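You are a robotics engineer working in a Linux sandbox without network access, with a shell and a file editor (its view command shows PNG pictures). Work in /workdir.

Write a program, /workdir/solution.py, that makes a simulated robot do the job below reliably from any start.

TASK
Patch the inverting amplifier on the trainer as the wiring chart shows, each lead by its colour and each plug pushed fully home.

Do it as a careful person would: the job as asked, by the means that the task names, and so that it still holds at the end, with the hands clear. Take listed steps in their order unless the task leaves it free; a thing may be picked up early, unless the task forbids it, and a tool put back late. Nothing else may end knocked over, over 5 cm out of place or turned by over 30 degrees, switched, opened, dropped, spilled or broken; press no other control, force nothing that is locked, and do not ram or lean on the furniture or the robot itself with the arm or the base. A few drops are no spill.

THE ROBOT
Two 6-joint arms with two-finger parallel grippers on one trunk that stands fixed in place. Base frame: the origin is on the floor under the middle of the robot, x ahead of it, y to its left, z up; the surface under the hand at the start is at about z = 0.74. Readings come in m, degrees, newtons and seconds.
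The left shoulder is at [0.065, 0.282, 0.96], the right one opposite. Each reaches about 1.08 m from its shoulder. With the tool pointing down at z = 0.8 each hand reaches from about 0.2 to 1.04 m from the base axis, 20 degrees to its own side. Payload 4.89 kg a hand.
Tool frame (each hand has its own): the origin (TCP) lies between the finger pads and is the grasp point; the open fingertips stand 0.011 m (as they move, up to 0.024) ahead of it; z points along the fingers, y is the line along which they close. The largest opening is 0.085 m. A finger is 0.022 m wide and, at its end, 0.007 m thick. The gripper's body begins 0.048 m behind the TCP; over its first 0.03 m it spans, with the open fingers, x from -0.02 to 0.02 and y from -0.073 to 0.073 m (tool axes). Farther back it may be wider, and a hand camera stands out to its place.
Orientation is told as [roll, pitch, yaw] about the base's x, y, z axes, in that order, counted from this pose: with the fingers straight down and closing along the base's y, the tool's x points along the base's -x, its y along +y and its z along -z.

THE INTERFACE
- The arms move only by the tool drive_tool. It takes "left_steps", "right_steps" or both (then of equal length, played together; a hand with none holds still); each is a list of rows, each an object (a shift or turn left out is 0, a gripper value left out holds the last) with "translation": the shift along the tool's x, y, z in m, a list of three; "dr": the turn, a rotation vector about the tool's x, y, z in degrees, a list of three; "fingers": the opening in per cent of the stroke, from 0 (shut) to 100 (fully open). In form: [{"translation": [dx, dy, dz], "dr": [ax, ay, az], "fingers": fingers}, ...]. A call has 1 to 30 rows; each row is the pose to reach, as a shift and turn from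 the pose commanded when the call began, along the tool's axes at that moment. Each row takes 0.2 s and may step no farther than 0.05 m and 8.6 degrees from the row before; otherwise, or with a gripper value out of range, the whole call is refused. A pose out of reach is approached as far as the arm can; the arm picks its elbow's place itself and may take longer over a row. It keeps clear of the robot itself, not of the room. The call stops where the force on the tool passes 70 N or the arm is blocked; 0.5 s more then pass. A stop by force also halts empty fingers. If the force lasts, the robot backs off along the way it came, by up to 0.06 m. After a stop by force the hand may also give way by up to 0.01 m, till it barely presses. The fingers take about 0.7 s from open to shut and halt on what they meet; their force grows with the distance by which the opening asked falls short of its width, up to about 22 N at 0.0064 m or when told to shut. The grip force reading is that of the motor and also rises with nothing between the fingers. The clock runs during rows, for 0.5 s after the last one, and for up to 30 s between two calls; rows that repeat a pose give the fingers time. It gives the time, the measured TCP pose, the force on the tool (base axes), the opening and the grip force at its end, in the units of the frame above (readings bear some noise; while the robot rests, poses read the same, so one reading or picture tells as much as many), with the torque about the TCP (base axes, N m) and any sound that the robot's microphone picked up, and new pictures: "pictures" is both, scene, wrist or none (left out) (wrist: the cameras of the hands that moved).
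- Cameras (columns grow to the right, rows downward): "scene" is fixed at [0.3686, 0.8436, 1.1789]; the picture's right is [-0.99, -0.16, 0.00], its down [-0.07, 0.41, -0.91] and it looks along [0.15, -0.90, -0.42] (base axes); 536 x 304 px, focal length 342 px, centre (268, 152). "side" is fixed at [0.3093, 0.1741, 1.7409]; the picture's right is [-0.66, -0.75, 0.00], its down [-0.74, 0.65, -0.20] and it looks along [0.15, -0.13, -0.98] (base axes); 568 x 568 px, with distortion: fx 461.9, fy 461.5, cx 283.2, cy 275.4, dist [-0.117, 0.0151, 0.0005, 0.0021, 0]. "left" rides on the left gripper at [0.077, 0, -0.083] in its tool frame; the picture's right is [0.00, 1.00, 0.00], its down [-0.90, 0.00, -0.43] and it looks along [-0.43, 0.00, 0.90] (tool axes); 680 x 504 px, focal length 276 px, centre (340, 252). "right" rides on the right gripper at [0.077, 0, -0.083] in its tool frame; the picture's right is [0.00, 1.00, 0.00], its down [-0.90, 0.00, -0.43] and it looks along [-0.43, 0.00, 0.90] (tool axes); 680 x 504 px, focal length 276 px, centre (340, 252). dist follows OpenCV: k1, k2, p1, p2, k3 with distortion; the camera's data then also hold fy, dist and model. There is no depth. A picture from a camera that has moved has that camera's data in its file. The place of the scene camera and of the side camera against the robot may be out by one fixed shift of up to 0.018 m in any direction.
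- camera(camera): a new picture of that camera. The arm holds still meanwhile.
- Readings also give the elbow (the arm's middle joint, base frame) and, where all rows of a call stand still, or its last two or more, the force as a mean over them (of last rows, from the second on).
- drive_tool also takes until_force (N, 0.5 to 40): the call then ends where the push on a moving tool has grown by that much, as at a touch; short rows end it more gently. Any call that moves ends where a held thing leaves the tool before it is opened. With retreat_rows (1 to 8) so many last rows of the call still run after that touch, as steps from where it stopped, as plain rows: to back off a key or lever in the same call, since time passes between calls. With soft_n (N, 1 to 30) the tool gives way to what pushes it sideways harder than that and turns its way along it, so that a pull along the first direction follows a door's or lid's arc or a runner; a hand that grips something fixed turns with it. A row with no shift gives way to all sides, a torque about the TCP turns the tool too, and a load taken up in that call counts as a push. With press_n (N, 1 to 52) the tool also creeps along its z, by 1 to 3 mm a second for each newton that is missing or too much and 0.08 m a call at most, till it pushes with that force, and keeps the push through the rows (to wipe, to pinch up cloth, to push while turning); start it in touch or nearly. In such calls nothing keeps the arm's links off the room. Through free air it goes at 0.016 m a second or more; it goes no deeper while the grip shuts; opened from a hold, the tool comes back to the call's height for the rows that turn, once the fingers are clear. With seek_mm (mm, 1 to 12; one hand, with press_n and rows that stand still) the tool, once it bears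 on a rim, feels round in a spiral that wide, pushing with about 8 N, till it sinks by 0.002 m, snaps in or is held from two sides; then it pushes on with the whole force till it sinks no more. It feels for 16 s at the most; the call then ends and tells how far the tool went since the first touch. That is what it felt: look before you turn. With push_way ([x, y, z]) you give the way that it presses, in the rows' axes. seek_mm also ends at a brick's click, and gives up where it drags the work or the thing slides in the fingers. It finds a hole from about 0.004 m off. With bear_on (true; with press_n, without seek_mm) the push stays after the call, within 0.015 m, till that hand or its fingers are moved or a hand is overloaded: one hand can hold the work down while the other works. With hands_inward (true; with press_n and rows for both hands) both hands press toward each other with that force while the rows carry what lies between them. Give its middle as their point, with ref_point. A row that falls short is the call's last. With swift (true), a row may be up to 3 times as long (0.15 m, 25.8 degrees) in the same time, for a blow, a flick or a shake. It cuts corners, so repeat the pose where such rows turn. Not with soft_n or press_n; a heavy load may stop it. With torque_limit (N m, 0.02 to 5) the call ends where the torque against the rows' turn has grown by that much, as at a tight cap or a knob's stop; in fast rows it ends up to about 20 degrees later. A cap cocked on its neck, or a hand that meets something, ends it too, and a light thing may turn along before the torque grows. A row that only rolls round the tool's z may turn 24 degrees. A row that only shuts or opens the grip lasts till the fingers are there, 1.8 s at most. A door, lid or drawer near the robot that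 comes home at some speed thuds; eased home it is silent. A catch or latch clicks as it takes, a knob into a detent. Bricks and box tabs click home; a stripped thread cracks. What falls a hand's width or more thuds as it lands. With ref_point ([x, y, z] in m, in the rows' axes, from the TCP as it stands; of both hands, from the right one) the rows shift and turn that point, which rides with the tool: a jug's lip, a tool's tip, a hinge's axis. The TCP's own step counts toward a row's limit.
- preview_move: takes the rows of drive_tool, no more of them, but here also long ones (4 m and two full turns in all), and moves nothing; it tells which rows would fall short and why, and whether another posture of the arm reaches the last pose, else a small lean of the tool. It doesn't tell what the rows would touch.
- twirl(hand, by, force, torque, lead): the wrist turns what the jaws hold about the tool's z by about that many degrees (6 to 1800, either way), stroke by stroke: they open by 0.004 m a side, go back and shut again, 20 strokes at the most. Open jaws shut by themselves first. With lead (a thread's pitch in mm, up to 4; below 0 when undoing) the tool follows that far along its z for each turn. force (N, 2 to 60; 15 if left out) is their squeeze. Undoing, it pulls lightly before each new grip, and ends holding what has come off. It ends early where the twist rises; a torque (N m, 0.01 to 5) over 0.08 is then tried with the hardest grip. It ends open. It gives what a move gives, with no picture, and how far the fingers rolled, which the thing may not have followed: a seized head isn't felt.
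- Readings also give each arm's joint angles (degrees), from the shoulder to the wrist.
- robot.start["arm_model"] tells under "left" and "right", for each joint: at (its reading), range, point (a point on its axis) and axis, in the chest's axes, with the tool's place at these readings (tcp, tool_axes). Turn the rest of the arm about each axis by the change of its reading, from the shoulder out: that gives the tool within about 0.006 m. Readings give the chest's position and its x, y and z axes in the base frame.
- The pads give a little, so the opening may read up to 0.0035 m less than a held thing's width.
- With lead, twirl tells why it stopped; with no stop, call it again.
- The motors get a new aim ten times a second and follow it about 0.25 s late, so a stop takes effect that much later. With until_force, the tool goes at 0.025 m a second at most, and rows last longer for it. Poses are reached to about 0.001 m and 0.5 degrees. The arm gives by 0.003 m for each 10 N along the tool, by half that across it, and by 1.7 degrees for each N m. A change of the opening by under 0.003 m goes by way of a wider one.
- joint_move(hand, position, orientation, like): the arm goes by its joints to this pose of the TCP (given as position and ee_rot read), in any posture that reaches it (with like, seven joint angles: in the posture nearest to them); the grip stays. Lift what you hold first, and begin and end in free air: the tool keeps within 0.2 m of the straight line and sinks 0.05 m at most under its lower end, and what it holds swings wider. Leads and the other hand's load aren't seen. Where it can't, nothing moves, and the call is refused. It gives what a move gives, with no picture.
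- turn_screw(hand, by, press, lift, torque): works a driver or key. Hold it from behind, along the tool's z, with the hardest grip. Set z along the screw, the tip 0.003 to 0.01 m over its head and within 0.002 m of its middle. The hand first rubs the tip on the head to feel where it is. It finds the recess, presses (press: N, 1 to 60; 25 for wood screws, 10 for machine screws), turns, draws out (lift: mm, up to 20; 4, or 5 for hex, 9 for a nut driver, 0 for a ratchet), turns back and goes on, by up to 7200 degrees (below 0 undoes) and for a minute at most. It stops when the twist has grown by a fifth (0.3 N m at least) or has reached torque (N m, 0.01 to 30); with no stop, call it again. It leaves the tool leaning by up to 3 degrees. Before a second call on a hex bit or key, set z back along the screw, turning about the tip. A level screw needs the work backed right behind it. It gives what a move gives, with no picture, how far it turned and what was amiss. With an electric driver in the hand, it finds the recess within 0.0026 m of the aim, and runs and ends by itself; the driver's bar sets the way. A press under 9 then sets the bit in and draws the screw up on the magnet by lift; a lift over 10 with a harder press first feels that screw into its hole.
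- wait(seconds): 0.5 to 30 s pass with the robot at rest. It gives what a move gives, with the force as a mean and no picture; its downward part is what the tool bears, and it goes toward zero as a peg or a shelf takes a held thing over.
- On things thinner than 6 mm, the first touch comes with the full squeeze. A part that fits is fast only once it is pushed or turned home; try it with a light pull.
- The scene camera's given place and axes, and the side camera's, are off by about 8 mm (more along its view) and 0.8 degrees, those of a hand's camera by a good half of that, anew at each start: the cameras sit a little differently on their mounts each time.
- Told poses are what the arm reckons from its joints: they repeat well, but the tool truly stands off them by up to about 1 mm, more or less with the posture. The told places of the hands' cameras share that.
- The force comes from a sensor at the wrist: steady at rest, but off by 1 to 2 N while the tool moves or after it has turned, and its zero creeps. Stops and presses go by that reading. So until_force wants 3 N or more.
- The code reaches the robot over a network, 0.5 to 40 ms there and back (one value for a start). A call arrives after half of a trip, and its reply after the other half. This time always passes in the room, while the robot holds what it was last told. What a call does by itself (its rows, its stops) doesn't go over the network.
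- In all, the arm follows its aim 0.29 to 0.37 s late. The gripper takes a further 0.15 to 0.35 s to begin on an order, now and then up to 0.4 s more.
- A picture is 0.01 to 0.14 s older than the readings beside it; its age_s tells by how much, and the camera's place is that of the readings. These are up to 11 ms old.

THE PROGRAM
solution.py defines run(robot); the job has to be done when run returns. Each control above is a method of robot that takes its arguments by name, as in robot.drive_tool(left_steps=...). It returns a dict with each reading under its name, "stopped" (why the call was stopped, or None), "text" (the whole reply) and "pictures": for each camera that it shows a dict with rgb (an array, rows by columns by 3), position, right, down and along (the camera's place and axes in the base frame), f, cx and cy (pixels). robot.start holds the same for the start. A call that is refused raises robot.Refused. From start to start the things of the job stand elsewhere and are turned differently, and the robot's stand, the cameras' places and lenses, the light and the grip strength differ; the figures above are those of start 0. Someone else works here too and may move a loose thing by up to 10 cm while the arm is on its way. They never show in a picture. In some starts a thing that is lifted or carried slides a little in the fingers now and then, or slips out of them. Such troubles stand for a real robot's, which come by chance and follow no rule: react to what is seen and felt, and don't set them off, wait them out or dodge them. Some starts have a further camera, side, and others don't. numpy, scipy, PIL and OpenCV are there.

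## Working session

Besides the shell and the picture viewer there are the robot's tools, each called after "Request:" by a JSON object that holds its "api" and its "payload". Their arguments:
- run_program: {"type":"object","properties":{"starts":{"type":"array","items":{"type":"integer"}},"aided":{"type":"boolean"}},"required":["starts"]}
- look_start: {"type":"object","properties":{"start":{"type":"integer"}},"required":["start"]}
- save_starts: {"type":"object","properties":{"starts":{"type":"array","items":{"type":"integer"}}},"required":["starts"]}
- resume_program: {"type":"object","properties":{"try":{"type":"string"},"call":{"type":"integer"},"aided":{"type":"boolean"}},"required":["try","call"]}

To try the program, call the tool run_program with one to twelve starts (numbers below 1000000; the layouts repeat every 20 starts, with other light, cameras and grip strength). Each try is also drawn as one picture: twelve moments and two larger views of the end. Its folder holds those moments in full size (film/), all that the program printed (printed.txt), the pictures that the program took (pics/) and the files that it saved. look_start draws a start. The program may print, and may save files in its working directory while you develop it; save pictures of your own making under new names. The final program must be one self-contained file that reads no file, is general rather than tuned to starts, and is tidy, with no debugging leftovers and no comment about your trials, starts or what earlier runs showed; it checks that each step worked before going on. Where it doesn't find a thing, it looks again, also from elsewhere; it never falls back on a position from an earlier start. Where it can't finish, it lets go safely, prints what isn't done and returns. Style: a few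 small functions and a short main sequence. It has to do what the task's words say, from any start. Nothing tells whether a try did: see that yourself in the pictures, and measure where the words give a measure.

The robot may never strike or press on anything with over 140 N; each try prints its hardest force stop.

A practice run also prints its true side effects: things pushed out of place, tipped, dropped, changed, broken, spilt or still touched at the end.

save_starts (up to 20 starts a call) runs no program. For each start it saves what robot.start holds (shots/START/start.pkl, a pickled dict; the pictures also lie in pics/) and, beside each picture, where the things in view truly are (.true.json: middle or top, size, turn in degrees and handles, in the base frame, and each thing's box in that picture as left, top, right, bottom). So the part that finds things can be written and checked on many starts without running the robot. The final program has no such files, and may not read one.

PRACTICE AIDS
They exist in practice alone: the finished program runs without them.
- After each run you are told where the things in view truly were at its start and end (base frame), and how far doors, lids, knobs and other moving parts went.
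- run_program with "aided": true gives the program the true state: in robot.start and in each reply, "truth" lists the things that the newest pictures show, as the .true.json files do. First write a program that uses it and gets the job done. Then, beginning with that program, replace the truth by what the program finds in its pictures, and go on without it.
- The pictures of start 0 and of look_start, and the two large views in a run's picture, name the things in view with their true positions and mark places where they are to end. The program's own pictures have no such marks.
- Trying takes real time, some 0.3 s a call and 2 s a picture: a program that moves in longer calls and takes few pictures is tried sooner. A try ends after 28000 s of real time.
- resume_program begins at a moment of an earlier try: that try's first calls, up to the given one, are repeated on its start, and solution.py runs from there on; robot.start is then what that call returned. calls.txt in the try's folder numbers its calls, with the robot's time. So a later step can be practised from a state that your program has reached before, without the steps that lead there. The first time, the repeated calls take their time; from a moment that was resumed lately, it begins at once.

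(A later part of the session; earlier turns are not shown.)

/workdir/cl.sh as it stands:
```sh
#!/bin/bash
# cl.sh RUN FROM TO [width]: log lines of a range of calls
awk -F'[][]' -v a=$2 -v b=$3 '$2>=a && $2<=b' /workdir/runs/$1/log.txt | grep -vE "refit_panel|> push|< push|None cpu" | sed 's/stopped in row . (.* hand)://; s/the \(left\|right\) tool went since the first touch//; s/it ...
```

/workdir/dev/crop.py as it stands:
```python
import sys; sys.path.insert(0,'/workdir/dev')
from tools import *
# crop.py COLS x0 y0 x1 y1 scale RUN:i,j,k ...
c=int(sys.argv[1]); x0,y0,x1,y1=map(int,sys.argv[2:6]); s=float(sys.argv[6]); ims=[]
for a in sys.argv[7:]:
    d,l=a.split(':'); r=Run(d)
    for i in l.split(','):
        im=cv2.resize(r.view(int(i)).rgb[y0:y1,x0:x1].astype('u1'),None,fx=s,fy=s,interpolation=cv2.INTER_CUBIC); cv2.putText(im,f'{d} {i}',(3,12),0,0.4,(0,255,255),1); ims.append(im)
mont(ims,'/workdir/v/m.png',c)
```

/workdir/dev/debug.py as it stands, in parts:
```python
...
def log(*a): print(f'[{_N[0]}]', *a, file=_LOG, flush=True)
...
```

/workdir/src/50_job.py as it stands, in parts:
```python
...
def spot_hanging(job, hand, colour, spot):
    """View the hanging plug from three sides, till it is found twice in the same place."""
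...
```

Request:
{"api": "run_program", "payload": {"starts": [30,31,33,34,28,39,21,22], "aided": true}}

```text
start 30: the program ran to its end; ended at 845 s after 397 calls; force stops 0; side effects: none; picture: runs/020_start30/film.png
truly, at the start (base frame, m): red patch lead middle [0.59, -0.222, 0.742]; red patch plug middle [0.542, -0.131, 0.745], turned 110.0 degrees; red patch plug middle [0.581, -0.12, 0.745], turned 109.0 degrees; blue patch lead middle [0.399, 0.478, 0.742]; blue patch plug middle [0.386, 0.376, 0.745], turned 104.0 degrees; blue patch plug middle [0.426, 0.378, 0.745], turned 89.0 degrees; black patch lead middle [0.482, 0.483, 0.742]; black patch plug middle [0.5, 0.382, 0.745], turned 101.0 degrees; black patch plug middle [0.537, 0.397, 0.745], turned 119.0 degrees; yellow patch lead middle [0.339, 0.496, 0.742]; yellow patch plug middle [0.3, 0.401, 0.745], turned 88.0 degrees; yellow patch plug middle [0.339, 0.393, 0.745], turned 73.0 degrees; green patch lead middle [0.46, -0.2, 0.742]; green patch plug middle [0.441, -0.099, 0.745], turned 80.0 degrees; green patch plug middle [0.481, -0.1, 0.745], turned 97.0 degrees; orange patch lead middle [0.629, 0.516, 0.742]
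truly, at the end (base frame, m): red patch lead middle [0.593, 0.212, 0.82]; red patch plug middle [0.541, 0.146, 0.8], turned 58.0 degrees; red patch plug middle [0.543, 0.271, 0.8], turned -60.0 degrees; blue patch lead middle [0.565, 0.195, 0.832]; blue patch plug middle [0.498, 0.271, 0.8], turned 135.0 degrees; blue patch plug middle [0.541, 0.101, 0.8], turned -105.0 degrees; black patch lead middle [0.531, 0.266, 0.84]; black patch plug middle [0.453, 0.272, 0.8], turned -171.0 degrees; black patch plug middle [0.517, 0.191, 0.8], turned -62.0 degrees; yellow patch lead middle [0.438, 0.207, 0.858]; yellow patch plug middle [0.391, 0.273, 0.8], turned 99.0 degrees; yellow patch plug middle [0.389, 0.173, 0.8], turned 169.0 degrees; green patch lead middle [0.47, 0.121, 0.846]; green patch plug middle [0.389, 0.123, 0.8], turned 5.0 degrees; green patch plug middle [0.467, 0.192, 0.8], turned -78.0 degrees; orange patch lead middle [0.458, 0.072, 0.845]

start 31: the program ran to its end; ended at 940 s after 443 calls; force stops 0; side effects: none; picture: runs/020_start31/film.png
truly, at the start (base frame, m): red patch lead middle [0.665, -0.37, 0.744]; red patch plug middle [0.657, -0.268, 0.745], turned -167.0 degrees; red patch plug middle [0.697, -0.272, 0.745], turned 158.0 degrees; blue patch lead middle [0.524, 0.314, 0.744]; blue patch plug middle [0.516, 0.214, 0.745], turned 179.0 degrees; blue patch plug middle [0.556, 0.214, 0.745], turned 137.0 degrees; black patch lead middle [0.603, 0.312, 0.743]; black patch plug middle [0.592, 0.209, 0.745], turned 95.0 degrees; black patch plug middle [0.631, 0.214, 0.745], turned -94.0 degrees; yellow patch lead middle [0.464, 0.34, 0.743]; yellow patch plug middle [0.403, 0.253, 0.745], turned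 89.0 degrees; yellow patch plug middle [0.438, 0.244, 0.745], turned -136.0 degrees; green patch lead middle [0.617, -0.379, 0.742]; green patch plug middle [0.55, -0.302, 0.745], turned 112.0 degrees; green patch plug middle [0.585, -0.282, 0.745], turned 134.0 degrees; orange patch lead middle [0.644, 0.313, 0.743]
truly, at the end (base frame, m): red patch lead middle [0.714, 0.054, 0.82]; red patch plug middle [0.666, -0.015, 0.8], turned 61.0 degrees; red patch plug middle [0.662, 0.11, 0.8], turned -57.0 degrees; blue patch lead middle [0.687, 0.036, 0.832]; blue patch plug middle [0.617, 0.109, 0.8], turned 138.0 degrees; blue patch plug middle [0.668, -0.06, 0.8], turned -103.0 degrees; black patch lead middle [0.653, 0.098, 0.839]; black patch plug middle [0.572, 0.107, 0.8], turned 162.0 degrees; black patch plug middle [0.64, 0.029, 0.8], turned -59.0 degrees; yellow patch lead middle [0.551, 0.036, 0.825]; yellow patch plug middle [0.51, 0.105, 0.8], turned -59.0 degrees; yellow patch plug middle [0.513, 0.005, 0.8], turned -98.0 degrees; green patch lead middle [0.595, -0.044, 0.836]; green patch plug middle [0.515, -0.045, 0.8], turned 4.0 degrees; green patch plug middle [0.59, 0.028, 0.8], turned -85.0 degrees; orange patch lead middle [0.579, -0.094, 0.823]

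start 33: the program ran to its end; ended at 849 s after 389 calls; force stops 0; side effects: none; picture: runs/020_start33/film.png
truly, at the start (base frame, m): red patch lead middle [0.584, -0.336, 0.742]; red patch plug middle [0.535, -0.246, 0.745], turned 111.0 degrees; red patch plug middle [0.573, -0.234, 0.745], turned 110.0 degrees; blue patch lead middle [0.402, 0.341, 0.744]; blue patch plug middle [0.401, 0.232, 0.745], turned 13.0 degrees; blue patch plug middle [0.437, 0.252, 0.745], turned 29.0 degrees; black patch lead middle [0.472, 0.326, 0.742]; black patch plug middle [0.495, 0.225, 0.745], turned 119.0 degrees; black patch plug middle [0.531, 0.242, 0.745], turned 133.0 degrees; yellow patch lead middle [0.366, 0.37, 0.742]; yellow patch plug middle [0.314, 0.281, 0.745], turned 72.0 degrees; yellow patch plug middle [0.352, 0.268, 0.745], turned 101.0 degrees; green patch lead middle [0.447, -0.37, 0.742]; green patch plug middle [0.452, -0.267, 0.745], turned 67.0 degrees; green patch plug middle [0.491, -0.277, 0.745], turned 83.0 degrees; orange patch lead middle [0.642, 0.342, 0.742]
truly, at the end (base frame, m): red patch lead middle [0.543, 0.065, 0.821]; red patch plug middle [0.497, -0.006, 0.8], turned 63.0 degrees; red patch plug middle [0.488, 0.119, 0.8], turned -56.0 degrees; blue patch lead middle [0.516, 0.046, 0.831]; blue patch plug middle [0.443, 0.116, 0.8], turned 140.0 degrees; blue patch plug middle [0.5, -0.051, 0.8], turned -101.0 degrees; black patch lead middle [0.479, 0.108, 0.84]; black patch plug middle [0.398, 0.113, 0.8], turned 164.0 degrees; black patch plug middle [0.469, 0.037, 0.8], turned -57.0 degrees; yellow patch lead middle [0.384, 0.045, 0.866]; yellow patch plug middle [0.337, 0.108, 0.8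], turned 95.0 degrees; yellow patch plug middle [0.343, 0.009, 0.8], turned 174.0 degrees; green patch lead middle [0.428, -0.037, 0.844]; green patch plug middle [0.347, -0.041, 0.8], turned 6.0 degrees; green patch plug middle [0.419, 0.034, 0.8], turned -83.0 degrees; orange patch lead middle [0.42, -0.087, 0.844]

start 34: the program ran to its end; ended at 974 s after 455 calls; force stops 0; side effects: none; picture: runs/020_start34/film.png
truly, at the start (base frame, m): red patch lead middle [0.565, -0.249, 0.742]; red patch plug middle [0.556, -0.147, 0.745], turned 88.0 degrees; red patch plug middle [0.596, -0.151, 0.745], turned 86.0 degrees; blue patch lead middle [0.383, 0.451, 0.742]; blue patch plug middle [0.369, 0.349, 0.745], turned 103.0 degrees; blue patch plug middle [0.408, 0.351, 0.745], turned 88.0 degrees; black patch lead middle [0.455, 0.426, 0.742]; black patch plug middle [0.452, 0.323, 0.745], turned 89.0 degrees; black patch plug middle [0.491, 0.33, 0.745], turned 107.0 degrees; yellow patch lead middle [0.253, 0.447, 0.742]; yellow patch plug middle [0.239, 0.345, 0.745], turned 103.0 degrees; yellow patch plug middle [0.279, 0.348, 0.745], turned 87.0 degrees; green patch lead middle [0.368, -0.254, 0.742]; green patch plug middle [0.387, -0.153, 0.745], turned 59.0 degrees; green patch plug middle [0.424, -0.168, 0.745], turned 75.0 degrees; orange patch lead middle [0.543, 0.426, 0.742]
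truly, at the end (base frame, m): red patch lead middle [0.493, 0.146, 0.819]; red patch plug middle [0.445, 0.078, 0.8], turned 61.0 degrees; red patch plug middle [0.441, 0.203, 0.8], turned -58.0 degrees; blue patch lead middle [0.464, 0.126, 0.832]; blue patch plug middle [0.396, 0.201, 0.8], turned 108.0 degrees; blue patch plug middle [0.446, 0.033, 0.8], turned -103.0 degrees; black patch lead middle [0.427, 0.199, 0.84]; black patch plug middle [0.351, 0.2, 0.8], turned -158.0 degrees; black patch plug middle [0.418, 0.122, 0.8], turned -60.0 degrees; yellow patch lead middle [0.235, 0.152, 0.832]; yellow patch plug middle [0.292, 0.098, 0.8], turned -8.0 degrees; yellow patch plug middle [0.288, 0.198, 0.8], turned 72.0 degrees; green patch lead middle [0.372, 0.044, 0.834]; green patch plug middle [0.294, 0.048, 0.8], turned -6.0 degrees; green patch plug middle [0.368, 0.12, 0.8], turned -75.0 degrees; orange patch lead middle [0.364, 0.0, 0.835]

start 28: the program ran to its end; ended at 945 s after 432 calls; force stops 0; side effects: none; picture: runs/020_start28/film.png
truly, at the start (base frame, m): red patch lead middle [0.484, -0.273, 0.742]; red patch plug middle [0.492, -0.169, 0.745], turned 79.0 degrees; red patch plug middle [0.527, -0.182, 0.745], turned 117.0 degrees; blue patch lead middle [0.423, 0.433, 0.743]; blue patch plug middle [0.354, 0.356, 0.745], turned 31.0 degrees; blue patch plug middle [0.389, 0.336, 0.745], turned -6.0 degrees; black patch lead middle [0.471, 0.464, 0.744]; black patch plug middle [0.443, 0.366, 0.745], turned -95.0 degrees; black patch plug middle [0.478, 0.361, 0.745], turned -170.0 degrees; yellow patch lead middle [0.26, 0.471, 0.742]; yellow patch plug middle [0.264, 0.368, 0.745], turned 112.0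 degrees; yellow patch plug middle [0.303, 0.377, 0.745], turned 97.0 degrees; green patch lead middle [0.411, -0.309, 0.742]; green patch plug middle [0.391, -0.197, 0.745], turned 91.0 degrees; green patch plug middle [0.432, -0.222, 0.745], turned -156.0 degrees; orange patch lead middle [0.517, 0.468, 0.742]
truly, at the end (base frame, m): red patch lead middle [0.503, 0.149, 0.818]; red patch plug middle [0.448, 0.088, 0.8], turned 55.0 degrees; red patch plug middle [0.457, 0.212, 0.8], turned -64.0 degrees; blue patch lead middle [0.474, 0.133, 0.835]; blue patch plug middle [0.412, 0.216, 0.8], turned 111.0 degrees; blue patch plug middle [0.445, 0.043, 0.8], turned -109.0 degrees; black patch lead middle [0.443, 0.212, 0.84]; black patch plug middle [0.368, 0.219, 0.8], turned -155.0 degrees; black patch plug middle [0.427, 0.134, 0.8], turned -65.0 degrees; yellow patch lead middle [0.337, 0.144, 0.824]; yellow patch plug middle [0.306, 0.224, 0.8], turned -14.0 degrees; yellow patch plug middle [0.298, 0.124, 0.8], turned 176.0 degrees; green patch lead middle [0.375, 0.066, 0.842]; green patch plug middle [0.295, 0.074, 0.8], turned -2.0 degrees; green patch plug middle [0.377, 0.138, 0.8], turned -82.0 degrees; orange patch lead middle [0.361, 0.019, 0.837]

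start 39: the program ran to its end; ended at 975 s after 443 calls; force stops 0; side effects: none; picture: runs/020_start39/film.png
truly, at the start (base frame, m): red patch lead middle [0.5, -0.375, 0.742]; red patch plug middle [0.512, -0.272, 0.745], turned 76.0 degrees; red patch plug middle [0.55, -0.285, 0.745], turned 74.0 degrees; blue patch lead middle [0.382, 0.367, 0.742]; blue patch plug middle [0.354, 0.268, 0.745], turned 95.0 degrees; blue patch plug middle [0.394, 0.265, 0.745], turned 80.0 degrees; black patch lead middle [0.443, 0.285, 0.742]; black patch plug middle [0.398, 0.193, 0.745], turned 65.0 degrees; black patch plug middle [0.436, 0.183, 0.745], turned 83.0 degrees; yellow patch lead middle [0.213, 0.297, 0.741]; yellow patch plug middle [0.254, 0.203, 0.745], turned -131.0 degrees; yellow patch plug middle [0.287, 0.226, 0.745], turned -160.0 degrees; green patch lead middle [0.38, -0.383, 0.742]; green patch plug middle [0.397, -0.282, 0.745], turned 60.0 degrees; green patch plug middle [0.435, -0.296, 0.745], turned 76.0 degrees; orange patch lead middle [0.657, 0.298, 0.742]
truly, at the end (base frame, m): red patch lead middle [0.531, 0.036, 0.816]; red patch plug middle [0.483, -0.031, 0.8], turned 59.0 degrees; red patch plug middle [0.482, 0.094, 0.8], turned -59.0 degrees; blue patch lead middle [0.505, 0.019, 0.832]; blue patch plug middle [0.437, 0.094, 0.8], turned 135.0 degrees; blue patch plug middle [0.483, -0.076, 0.8], turned -106.0 degrees; black patch lead middle [0.473, 0.082, 0.838]; black patch plug middle [0.392, 0.094, 0.8], turned 161.0 degrees; black patch plug middle [0.457, 0.014, 0.8], turned -61.0 degrees; yellow patch lead middle [0.367, 0.017, 0.825]; yellow patch plug middle [0.33, 0.093, 0.8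], turned 10.0 degrees; yellow patch plug middle [0.33, -0.007, 0.8], turned 171.0 degrees; green patch lead middle [0.407, -0.064, 0.84]; green patch plug middle [0.331, -0.057, 0.8], turned -8.0 degrees; green patch plug middle [0.407, 0.014, 0.8], turned -79.0 degrees; orange patch lead middle [0.401, -0.107, 0.84]

start 21: the program ran to its end; ended at 875 s after 418 calls; force stops 0; side effects: none; picture: runs/020_start21/film.png
truly, at the start (base frame, m): red patch lead middle [0.61, -0.15, 0.742]; red patch plug middle [0.638, -0.051, 0.745], turned 67.0 degrees; red patch plug middle [0.674, -0.069, 0.745], turned 65.0 degrees; blue patch lead middle [0.439, 0.466, 0.742]; blue patch plug middle [0.414, 0.366, 0.745], turned 97.0 degrees; blue patch plug middle [0.454, 0.364, 0.745], turned 82.0 degrees; black patch lead middle [0.555, 0.494, 0.742]; black patch plug middle [0.5, 0.407, 0.745], turned 59.0 degrees; black patch plug middle [0.538, 0.393, 0.745], turned 77.0 degrees; yellow patch lead middle [0.387, 0.521, 0.742]; yellow patch plug middle [0.325, 0.439, 0.745], turned 73.0 degrees; yellow patch plug middle [0.361, 0.422, 0.745], turned 58.0 degrees; green patch lead middle [0.433, -0.204, 0.742]; green patch plug middle [0.435, -0.103, 0.745], turned 65.0 degrees; green patch plug middle [0.474, -0.109, 0.745], turned 90.0 degrees; orange patch lead middle [0.617, 0.474, 0.742]
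truly, at the end (base frame, m): red patch lead middle [0.55, 0.186, 0.827]; red patch plug middle [0.49, 0.126, 0.8], turned 52.0 degrees; red patch plug middle [0.505, 0.25, 0.8], turned -67.0 degrees; blue patch lead middle [0.518, 0.173, 0.831]; blue patch plug middle [0.461, 0.255, 0.8], turned 128.0 degrees; blue patch plug middle [0.484, 0.081, 0.8], turned -113.0 degrees; black patch lead middle [0.493, 0.236, 0.847]; black patch plug middle [0.416, 0.261, 0.8], turned 112.0 degrees; black patch plug middle [0.471, 0.173, 0.8], turned -69.0 degrees; yellow patch lead middle [0.401, 0.206, 0.846]; yellow patch plug middle [0.354, 0.269, 0.8], turned 92.0 degrees; yellow patch plug middle [0.342, 0.169, 0.8], turned -106.0 degrees; green patch lead middle [0.415, 0.107, 0.838]; green patch plug middle [0.336, 0.12, 0.8], turned -5.0 degrees; green patch plug middle [0.421, 0.18, 0.8], turned -86.0 degrees; orange patch lead middle [0.398, 0.061, 0.836]

start 22: the program ran to its end; ended at 929 s after 430 calls; force stops 0; side effects: none; picture: runs/020_start22/film.png
truly, at the start (base frame, m): red patch lead middle [0.555, -0.341, 0.742]; red patch plug middle [0.531, -0.241, 0.745], turned 96.0 degrees; red patch plug middle [0.571, -0.239, 0.745], turned 95.0 degrees; blue patch lead middle [0.436, 0.41, 0.742]; blue patch plug middle [0.416, 0.309, 0.745], turned 100.0 degrees; blue patch plug middle [0.456, 0.309, 0.745], turned 85.0 degrees; black patch lead middle [0.507, 0.374, 0.742]; black patch plug middle [0.496, 0.272, 0.745], turned 84.0 degrees; black patch plug middle [0.536, 0.275, 0.745], turned 103.0 degrees; yellow patch lead middle [0.287, 0.401, 0.742]; yellow patch plug middle [0.323, 0.304, 0.745], turned 138.0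 degrees; yellow patch plug middle [0.357, 0.325, 0.745], turned 130.0 degrees; green patch lead middle [0.468, -0.321, 0.742]; green patch plug middle [0.441, -0.221, 0.745], turned 85.0 degrees; green patch plug middle [0.481, -0.219, 0.745], turned 101.0 degrees; orange patch lead middle [0.566, 0.407, 0.742]
truly, at the end (base frame, m): red patch lead middle [0.622, 0.092, 0.819]; red patch plug middle [0.566, 0.03, 0.8], turned 54.0 degrees; red patch plug middle [0.578, 0.154, 0.8], turned -66.0 degrees; blue patch lead middle [0.594, 0.078, 0.832]; blue patch plug middle [0.533, 0.159, 0.8], turned 129.0 degrees; blue patch plug middle [0.562, -0.015, 0.8], turned -110.0 degrees; black patch lead middle [0.567, 0.146, 0.839]; black patch plug middle [0.488, 0.163, 0.8], turned 154.0 degrees; black patch plug middle [0.545, 0.077, 0.8], turned -65.0 degrees; yellow patch lead middle [0.455, 0.088, 0.838]; yellow patch plug middle [0.426, 0.169, 0.8], turned 24.0 degrees; yellow patch plug middle [0.417, 0.069, 0.8], turned 165.0 degrees; green patch lead middle [0.492, 0.01, 0.839]; green patch plug middle [0.412, 0.02, 0.8], turned -4.0 degrees; green patch plug middle [0.496, 0.082, 0.8], turned -92.0 degrees; orange patch lead middle [0.476, -0.037, 0.836]
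```

```bash
cd /workdir; cat > dev/stat.py <<'E'
import sys,re,glob,numpy as np
np.set_printoptions(precision=1,suppress=True,linewidth=200)
A=[];SP=[];LO=[];W=[];rounds=[]
for d in sorted(glob.glob('/workdir/runs/%s_*'%sys.argv[1])):
    L=open(d+'/log.txt').read(); n=d.split('_start')[1]
    notes=[l[:110] for l in L.splitlines() if re.search('TROUBLE|hook|< straddle True|Traceback',l)]
    notes+=['reach:%d'%len(re.findall('drive.*out of reach',L))]*bool(re.findall('drive.*out of reach',L))
    notes+=['stop@'+m for m in re.findall(r'\[(\d+)\] +drive.*stopped in row',L)]
    notes+=[m[1]+'@'+m[0] for m in re.findall(r"\[(\d+)\] +drive.*'heard': '((?!snap')[^']*)'",L)]
    col=None
    for l in L.splitlines():
        m=re.search(r'> patch \[., (\w+)',l); col=m.group(1) if m else col
        m=re.search(r'\[(\d+)\].*INHAND (\w+) (\w+) ax/lat/face \[(.*)\]',l)
        if m:
            v=np.array(m.group(4).split(),float)
            if m.group(3)=='new':
                A.append(v)
                if abs(v).max()>4: notes.append(f'inhand@{m.group(1)} {col} {v}')
        m=re.search(r'\[(\d+)\] spring (\S+) sank (\S+) push (\S+) rest (\S+)',l)
        if m:
            v=np.array(m.groups()[1:],float); SP.append(v)
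            if v[0]>0.75 or v[1]>1.5 or v[2]<17 or abs(v[3])>4: notes.append(f'press@{m.group(1)} {col} {v}')
        m=re.search(r'\[(\d+)\] low (\S+)',l)
        if m:
            LO.append(float(m.group(2)))
            if abs(LO[-1])>3.4: notes.append(f'low@{m.group(1)} {col} {LO[-1]}')
    for b in re.findall(r'> spot_hanging.*?[<!] +spot_hanging',L,re.S): rounds.append(b.count('< find_plugs')//2)
    print(n,'share',re.findall(r'shares (.{4})',L),re.findall(r'real (\d+)',L),*notes,sep=' | ')
for name,a in (('inhand',A),('spring',SP),('low',LO)):
    if a: print(name,len(a),*np.percentile(a,[0,5,50,95,100],axis=0).round(1))
print('rounds',np.bincount(rounds))
E
python dev/stat.py 020; cat runs/020*/printed.txt
```

```text
21 | share | ['0.93'] | ['1508'] | stop@75 | stop@81 | stop@124 | stop@130 | stop@172 | stop@178 | stop@247 | stop@253 | stop@296 | stop@302 | stop@345 | stop@351 | stop@394 | stop@400 | press@84 red [ 0.2  0.4 21.   5.4]
22 | share | ['0.91'] | ['1528'] | stop@75 | stop@81 | stop@124 | stop@131 | stop@173 | stop@179 | stop@241 | stop@247 | stop@290 | stop@296 | stop@338 | stop@344 | stop@406 | stop@412
28 | share | ['0.92'] | ['1634'] | stop@75 | stop@81 | stop@124 | stop@130 | stop@173 | stop@179 | stop@242 | stop@248 | stop@291 | stop@297 | stop@339 | stop@345 | stop@406 | stop@412
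30 | share | ['0.83'] | ['1456'] | stop@75 | stop@81 | stop@124 | stop@130 | stop@172 | stop@178 | stop@223 | stop@229 | stop@273 | stop@279 | stop@322 | stop@328 | stop@371 | stop@377 | press@84 red [ 0.3  0.6 22.   5.1]
31 | share | ['0.82'] | ['1625'] | [255] < straddle True cpu0.0 | [373] < straddle True cpu0.0 | stop@75 | stop@82 | stop@125 | stop@131 | stop@174 | stop@181 | stop@224 | stop@231 | stop@247 | stop@251 | stop@298 | stop@304 | stop@347 | stop@353 | stop@369 | stop@419 | stop@425 | press@85 red [ 0.2  0.3 21.   4.9]
33 | share | ['0.70'] | ['1349'] | stop@75 | stop@81 | stop@124 | stop@130 | stop@172 | stop@178 | stop@221 | stop@227 | stop@270 | stop@276 | stop@318 | stop@324 | stop@366 | stop@372 | press@84 red [ 0.3  1.7 22.   1.9]
34 | share | ['0.71'] | ['1620'] | reach:2 | stop@75 | stop@81 | stop@124 | stop@130 | stop@173 | stop@179 | stop@239 | stop@245 | stop@288 | stop@294 | stop@352 | stop@358 | stop@431 | stop@437
39 | share | ['0.84'] | ['1749'] | stop@75 | stop@81 | stop@124 | stop@130 | stop@172 | stop@178 | stop@237 | stop@244 | stop@287 | stop@294 | stop@352 | stop@358 | stop@420 | stop@426 | press@240 purple [ 0.2  4.2 19.  -0.5] | press@361 green [ 0.2  3.4 22.   1. ]
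inhand 87 [-0.9 -1.1 -4. ] [-0.7 -0.5 -2.3] [ 0.5  0.  -0.1] [2.  0.5 2. ] [2.9 1.1 3.8]
spring 112 [ 0.1  0.1 19.  -1.5] [ 0.1  0.1 19.  -1.3] [ 0.2  0.3 22.   0.1] [ 0.4  0.6 26.4  3.7] [ 0.4  4.2 31.   5.4]
low 112 -2.7 -1.6 0.2 1.8 3.4
rounds [ 0 67  2]
```

```bash
cd /workdir && python dev/crop.py 4 150 90 530 330 1 020_start30:-2 020_start31:-2 020_start33:-2 020_start34:-2 020_start28:-2 020_start39:-2 020_start21:-2 020_start22:-2 020_start30:-1 020_start31:-1 020_start33:-1 020_start34:-1 020_start28:-1 020_start39:-1 020_start21:-1 020_start22:-1
```

```text
(no output)
```

View /workdir/v/m.png

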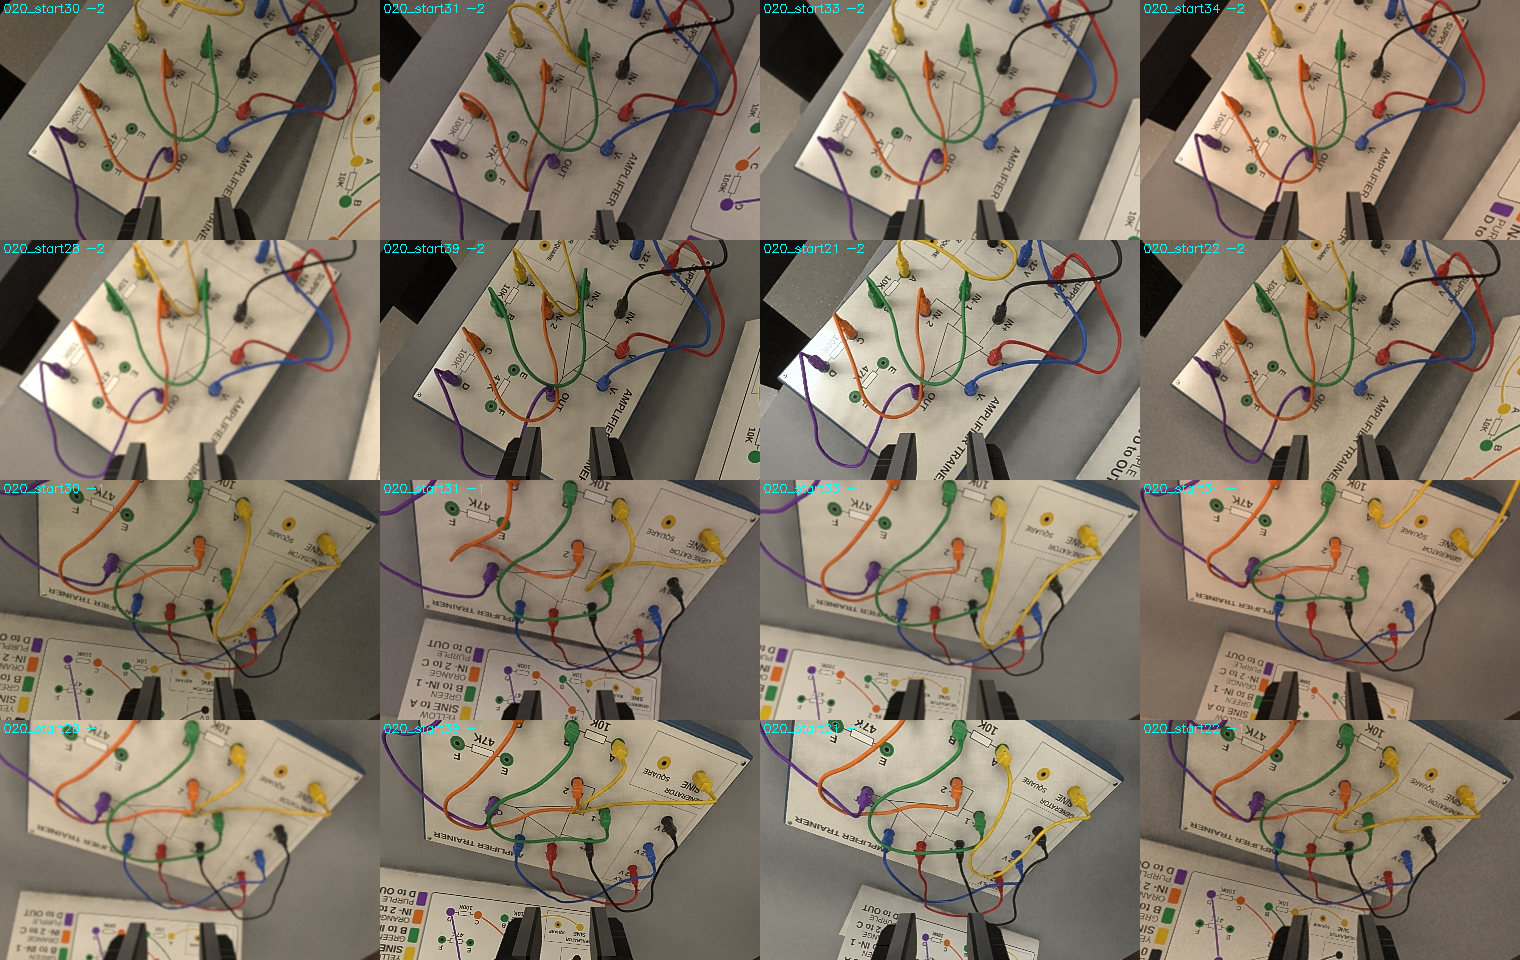

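```bash
cd /workdir && sed -i "s/r'\\\\\[(\\\\d+)\\\\\] +drive.\*stopped in row',L)\]/r'\\\\[(\\\\d+)\\\\] +drive(?!.*press_n).*stopped in row',L)]/" dev/stat.py && grep -n "stop@" dev/stat.py; python - <<'E'
import re,glob,numpy as np
for d in sorted(glob.glob('/workdir/runs/019_*')+glob.glob('/workdir/runs/020_*')):
    last={}; prev=''
    for l in open(d+'/log.txt'):
        if ' drive ' in l: prev=l
        m=re.search(r'\[(\d+)\].*INHAND (\w+) (\w+) ax/lat/face \[(.*)\]',l)
        if m:
            v=np.array(m.group(4).split(),float)
            if m.group(3)=='CHANGE' and not re.search(r'w0\.0[2-4]',prev) and np.linalg.norm(v-last[m.group(2)])>2.6: print(d[14:],m.group(1),m.group(2),last[m.group(2)],v,'press' if 'press_n' in prev else '')
            last[m.group(2)]=v
E
./cl.sh 020_start34 400 445 260 | grep -E "reach|room|PREVIEW|SHAPE"
```

```text
8:    notes+=['stop@'+m for m in re.findall(r'\[(\d+)\] +drive(?!.*press_n).*stopped in row',L)]
019_start34 322 right [ 4.4  0.  -6.9] [ -5.4   0.3 -13.9] press
[414] t883 l [0.3569, 0.419, 1.0943] F[2.0, -2.7, 0.2] w0.0239 {'left hand out of reach, approached as far as the arm can': "row 9 (row 9: the arm would meet the robot's body; short by 0.009 m and 7.0 degrees)"}
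[415] t884 l [0.3569, 0.4189, 1.0942] F[1.7, -2.8, 0.2] w0.0239 {'left hand out of reach, approached as far as the arm can': "row 1 (row 1: the arm would meet the robot's body; short by 0.008 m and 6.0 degrees)"}
[422] room -0.003698723151522116 (-20, 10)
[426] SHAPE yellow [-55. 6. 40.] top 58
```

```bash
cd /workdir && cat runs/01[4689]_*/log.txt runs/020_*/log.txt | grep -o " w0\.0[01][0-9]*" | sed 's/ w//' | awk '{printf "%.3f\n",$1}' | sort | uniq -c | tr '\n' ' '; echo; grep -E " w0\.00[1-8]" runs/01[4689]_*/log.txt runs/020_*/log.txt | cut -c1-150 | awk -F: '!s[$1]++'; grep -c -E "press_n" runs/020*/log.txt | tr '\n' ' '; grep -h press_n runs/020*/log.txt | grep -o " w0\.0[01][0-9]*" | sed 's/ w//' | awk '{printf "%.3f\n",$1}' | sort | uniq -c
```

```text
      6 0.002       1 0.003     441 0.010    4754 0.011       9 0.012      81 0.014     100 0.015 
runs/016_start1/log.txt:[586]   drive t1376 r [0.4483, -0.1747, 0.9539] F[-1.0, 0.2, -0.3] w0.002   
runs/016_start8/log.txt:[590]   drive t1322 l [0.474, 0.4164, 0.7683] F[0.4, 0.0, 3.6] w0.0029   
runs/020_start31/log.txt:[257]   drive t527 l [0.6535, 0.2621, 0.8614] F[0.1, -0.3, -1.1] w0.0016   
runs/020_start21/log.txt:14 runs/020_start22/log.txt:14 runs/020_start28/log.txt:14 runs/020_start30/log.txt:14 runs/020_start31/log.txt:14 runs/020_start33/log.txt:14 runs/020_start34/log.txt:14 runs/020_start39/log.txt:14       6 0.010
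    106 0.011
```

```bash
cd /workdir && ./cl.sh 020_start31 245 297 170 | grep -vE "> (find|meet|choo|take|sock|carry)|< (meet|find)" | head -70
```

```text
[245] t508 l [0.6659, 0.2482, 0.8144] F[2.9, -0.8, -3.7] w0.0237 
[246] t509 l [0.6664, 0.2483, 0.7844] F[3.6, -0.7, -3.8] w0.0237 
[247] t511 l [0.6663, 0.2482, 0.7738] F[0.4, -1.0, 1.7] w0.0237 {'until_force': 5} FORCE 
[248] t512 l [0.6663, 0.2484, 0.7841] F[-0.3, 0.1, -1.1] w0.0237 
[249] t513 l [0.6939, 0.2188, 0.7845] F[-0.3, 0.5, -0.5] w0.0237 
[250] t515 l [0.6942, 0.2198, 0.7645] F[0.3, -0.8, 0.7] w0.0237 {'until_force': 5} 
[251] t516 l [0.6861, 0.2277, 0.7651] F[-0.8, 0.4, -0.2] w0.0237 {'until_force': 6} FORCE 
[252] t517 l [0.6861, 0.2277, 0.7838] F[0.0, 0.2, -0.5] w0.0237 
[253] t519 l [0.6389, 0.2767, 0.7845] F[0.2, 0.0, -0.3] w0.0237 
[254] t520 l [0.638, 0.2774, 0.7644] F[-0.5, 0.5, 0.8] w0.0237 {'until_force': 5} 
[255] t523 l [0.6667, 0.2486, 0.7642] F[-0.7, 0.6, 0.3] w0.0239 {'until_force': 6} 
[255] < straddle True cpu0.0
[256] t525 l [0.6661, 0.2494, 0.7672] F[-0.5, 3.8, 7.9] w0.0104 
[257] t527 l [0.6535, 0.2621, 0.8614] F[0.1, -0.3, -1.1] w0.0016 
[257] > hang_out [., left, [0.626 0.2827 0.9303]]
[258] t533 l [0.6536, 0.2619, 1.1399] F[-0.1, -0.2, -1.1] w0.0016 
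[259] t540 l [0.6221, 0.3271, 1.2194] F[-0.8, 1.7, 2.4] w0.0016 | r [0.5515, 0.0803, 1.1471] F[0.0, 0.2, -0.9] w0.0239 
[260] t542 l [0.6161, 0.3382, 1.2354] F[-1.4, 2.0, 3.1] w0.0016 | r [0.5507, 0.1992, 1.1456] F[-1.1, -0.3, -0.9] w0.0239 
[260] > spot_hanging [., right, orange, [0.626 0.2827 0.9303]]
[261] t543 r [0.5508, 0.1989, 1.1458] F[-0.7, 0.1, -0.7] w0.0239 
[263] pic 77 left
[264] t550 r [0.6147, 0.2131, 1.1013] F[-1.0, -0.1, -1.5] w0.0239 
[265] pic 78 right
[266] t553 r [0.5549, 0.2696, 1.1007] F[-0.8, 0.5, -0.7] w0.0239 
[267] pic 79 right
[268] t556 r [0.6141, 0.2123, 1.1018] F[-1.0, 0.1, -1.5] w0.0239 
[269] pic 80 right
[270] pic 81 left
[270] < spot_hanging P([0.6198 0.2911 0.9375] [ 0.016 -0.05 -0.999] d0.08) cpu2.9
[271] t561 r [0.6076, 0.2307, 0.9583] F[-0.5, 0.0, -1.2] w0.0447 
[272] t563 r [0.6171, 0.2797, 0.9558] F[-0.4, 0.0, -1.0] w0.0447 
[273] t565 r [0.6173, 0.2795, 0.956] F[-1.1, 0.4, -1.0] w0.0112 
[273] > hang_out [., right, [0.626 0.2827 0.9303]]
[274] t568 l [0.622, 0.3038, 0.9751] F[-2.7, 1.4, 4.9] w0.0016 | r [0.6172, 0.2312, 1.2181] F[-0.3, -0.3, -2.4] w0.0112 
[275] t570 l [0.6219, 0.3038, 0.9744] F[-2.6, 1.3, 4.4] w0.0452 
[276] t572 l [0.6087, 0.3833, 1.0044] F[-2.3, 0.6, 3.6] w0.0452 
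[276] > spot_hanging [., left, orange, [0.626 0.2827 0.9303]]
[277] t574 l [0.6086, 0.3832, 1.0044] F[-2.4, 0.7, 3.9] w0.0244 
[279] pic 82 right
[280] t583 l [0.5703, 0.3293, 1.101] F[-1.9, 0.9, 3.9] w0.0244 
[281] pic 83 left
[282] t586 l [0.5642, 0.2468, 1.1014] F[-0.3, 1.7, 3.0] w0.0244 
[283] pic 84 left
[284] t589 l [0.5719, 0.3287, 1.1016] F[-1.9, 0.8, 4.0] w0.0244 
[285] pic 85 left
[286] pic 86 right
[286] < spot_hanging P([0.6144 0.2712 0.9519] [ 0.523 -0.003 -0.852] d0.10) cpu3.1
[287] t595 l [0.5537, 0.2895, 0.9359] F[-1.4, 1.0, 5.0] w0.0452 
[288] t596 l [0.595, 0.2749, 0.9613] F[-1.6, 0.8, 5.1] w0.0452 
[289] t598 l [0.595, 0.2749, 0.9612] F[-1.5, 1.0, 4.5] w0.0112 
[289] room 0.0113 (50, 60)
[290] < socket_headings {left: -72.66, right: -2.655} cpu0.8
[291] t604 l [0.5616, -0.0072, 1.016] F[-2.5, 1.5, 4.1] w0.0109 | r [0.5026, -0.0949, 1.018] F[-0.3, 0.6, -0.4] w0.0112 
[292] pic 87 left
[293] pic 88 right
[293] SHAPE orange [36. -9. -2.] top 40
[294] t612 l [0.5622, -0.0064, 0.8628] F[0.1, -0.1, 0.4] w0.0109 | r [0.5041, -0.0944, 0.8626] F[-0.4, -0.3, 0.1] w0.0109 {'until_force': 8} 
[294] > insert [., orange, left, -72.66]
[295] pic 89 left
[296] pic 90 right
[297] t614 l [0.562, -0.0065, 0.8411] F[0.0, -0.1, 0.4] w0.0109 
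```

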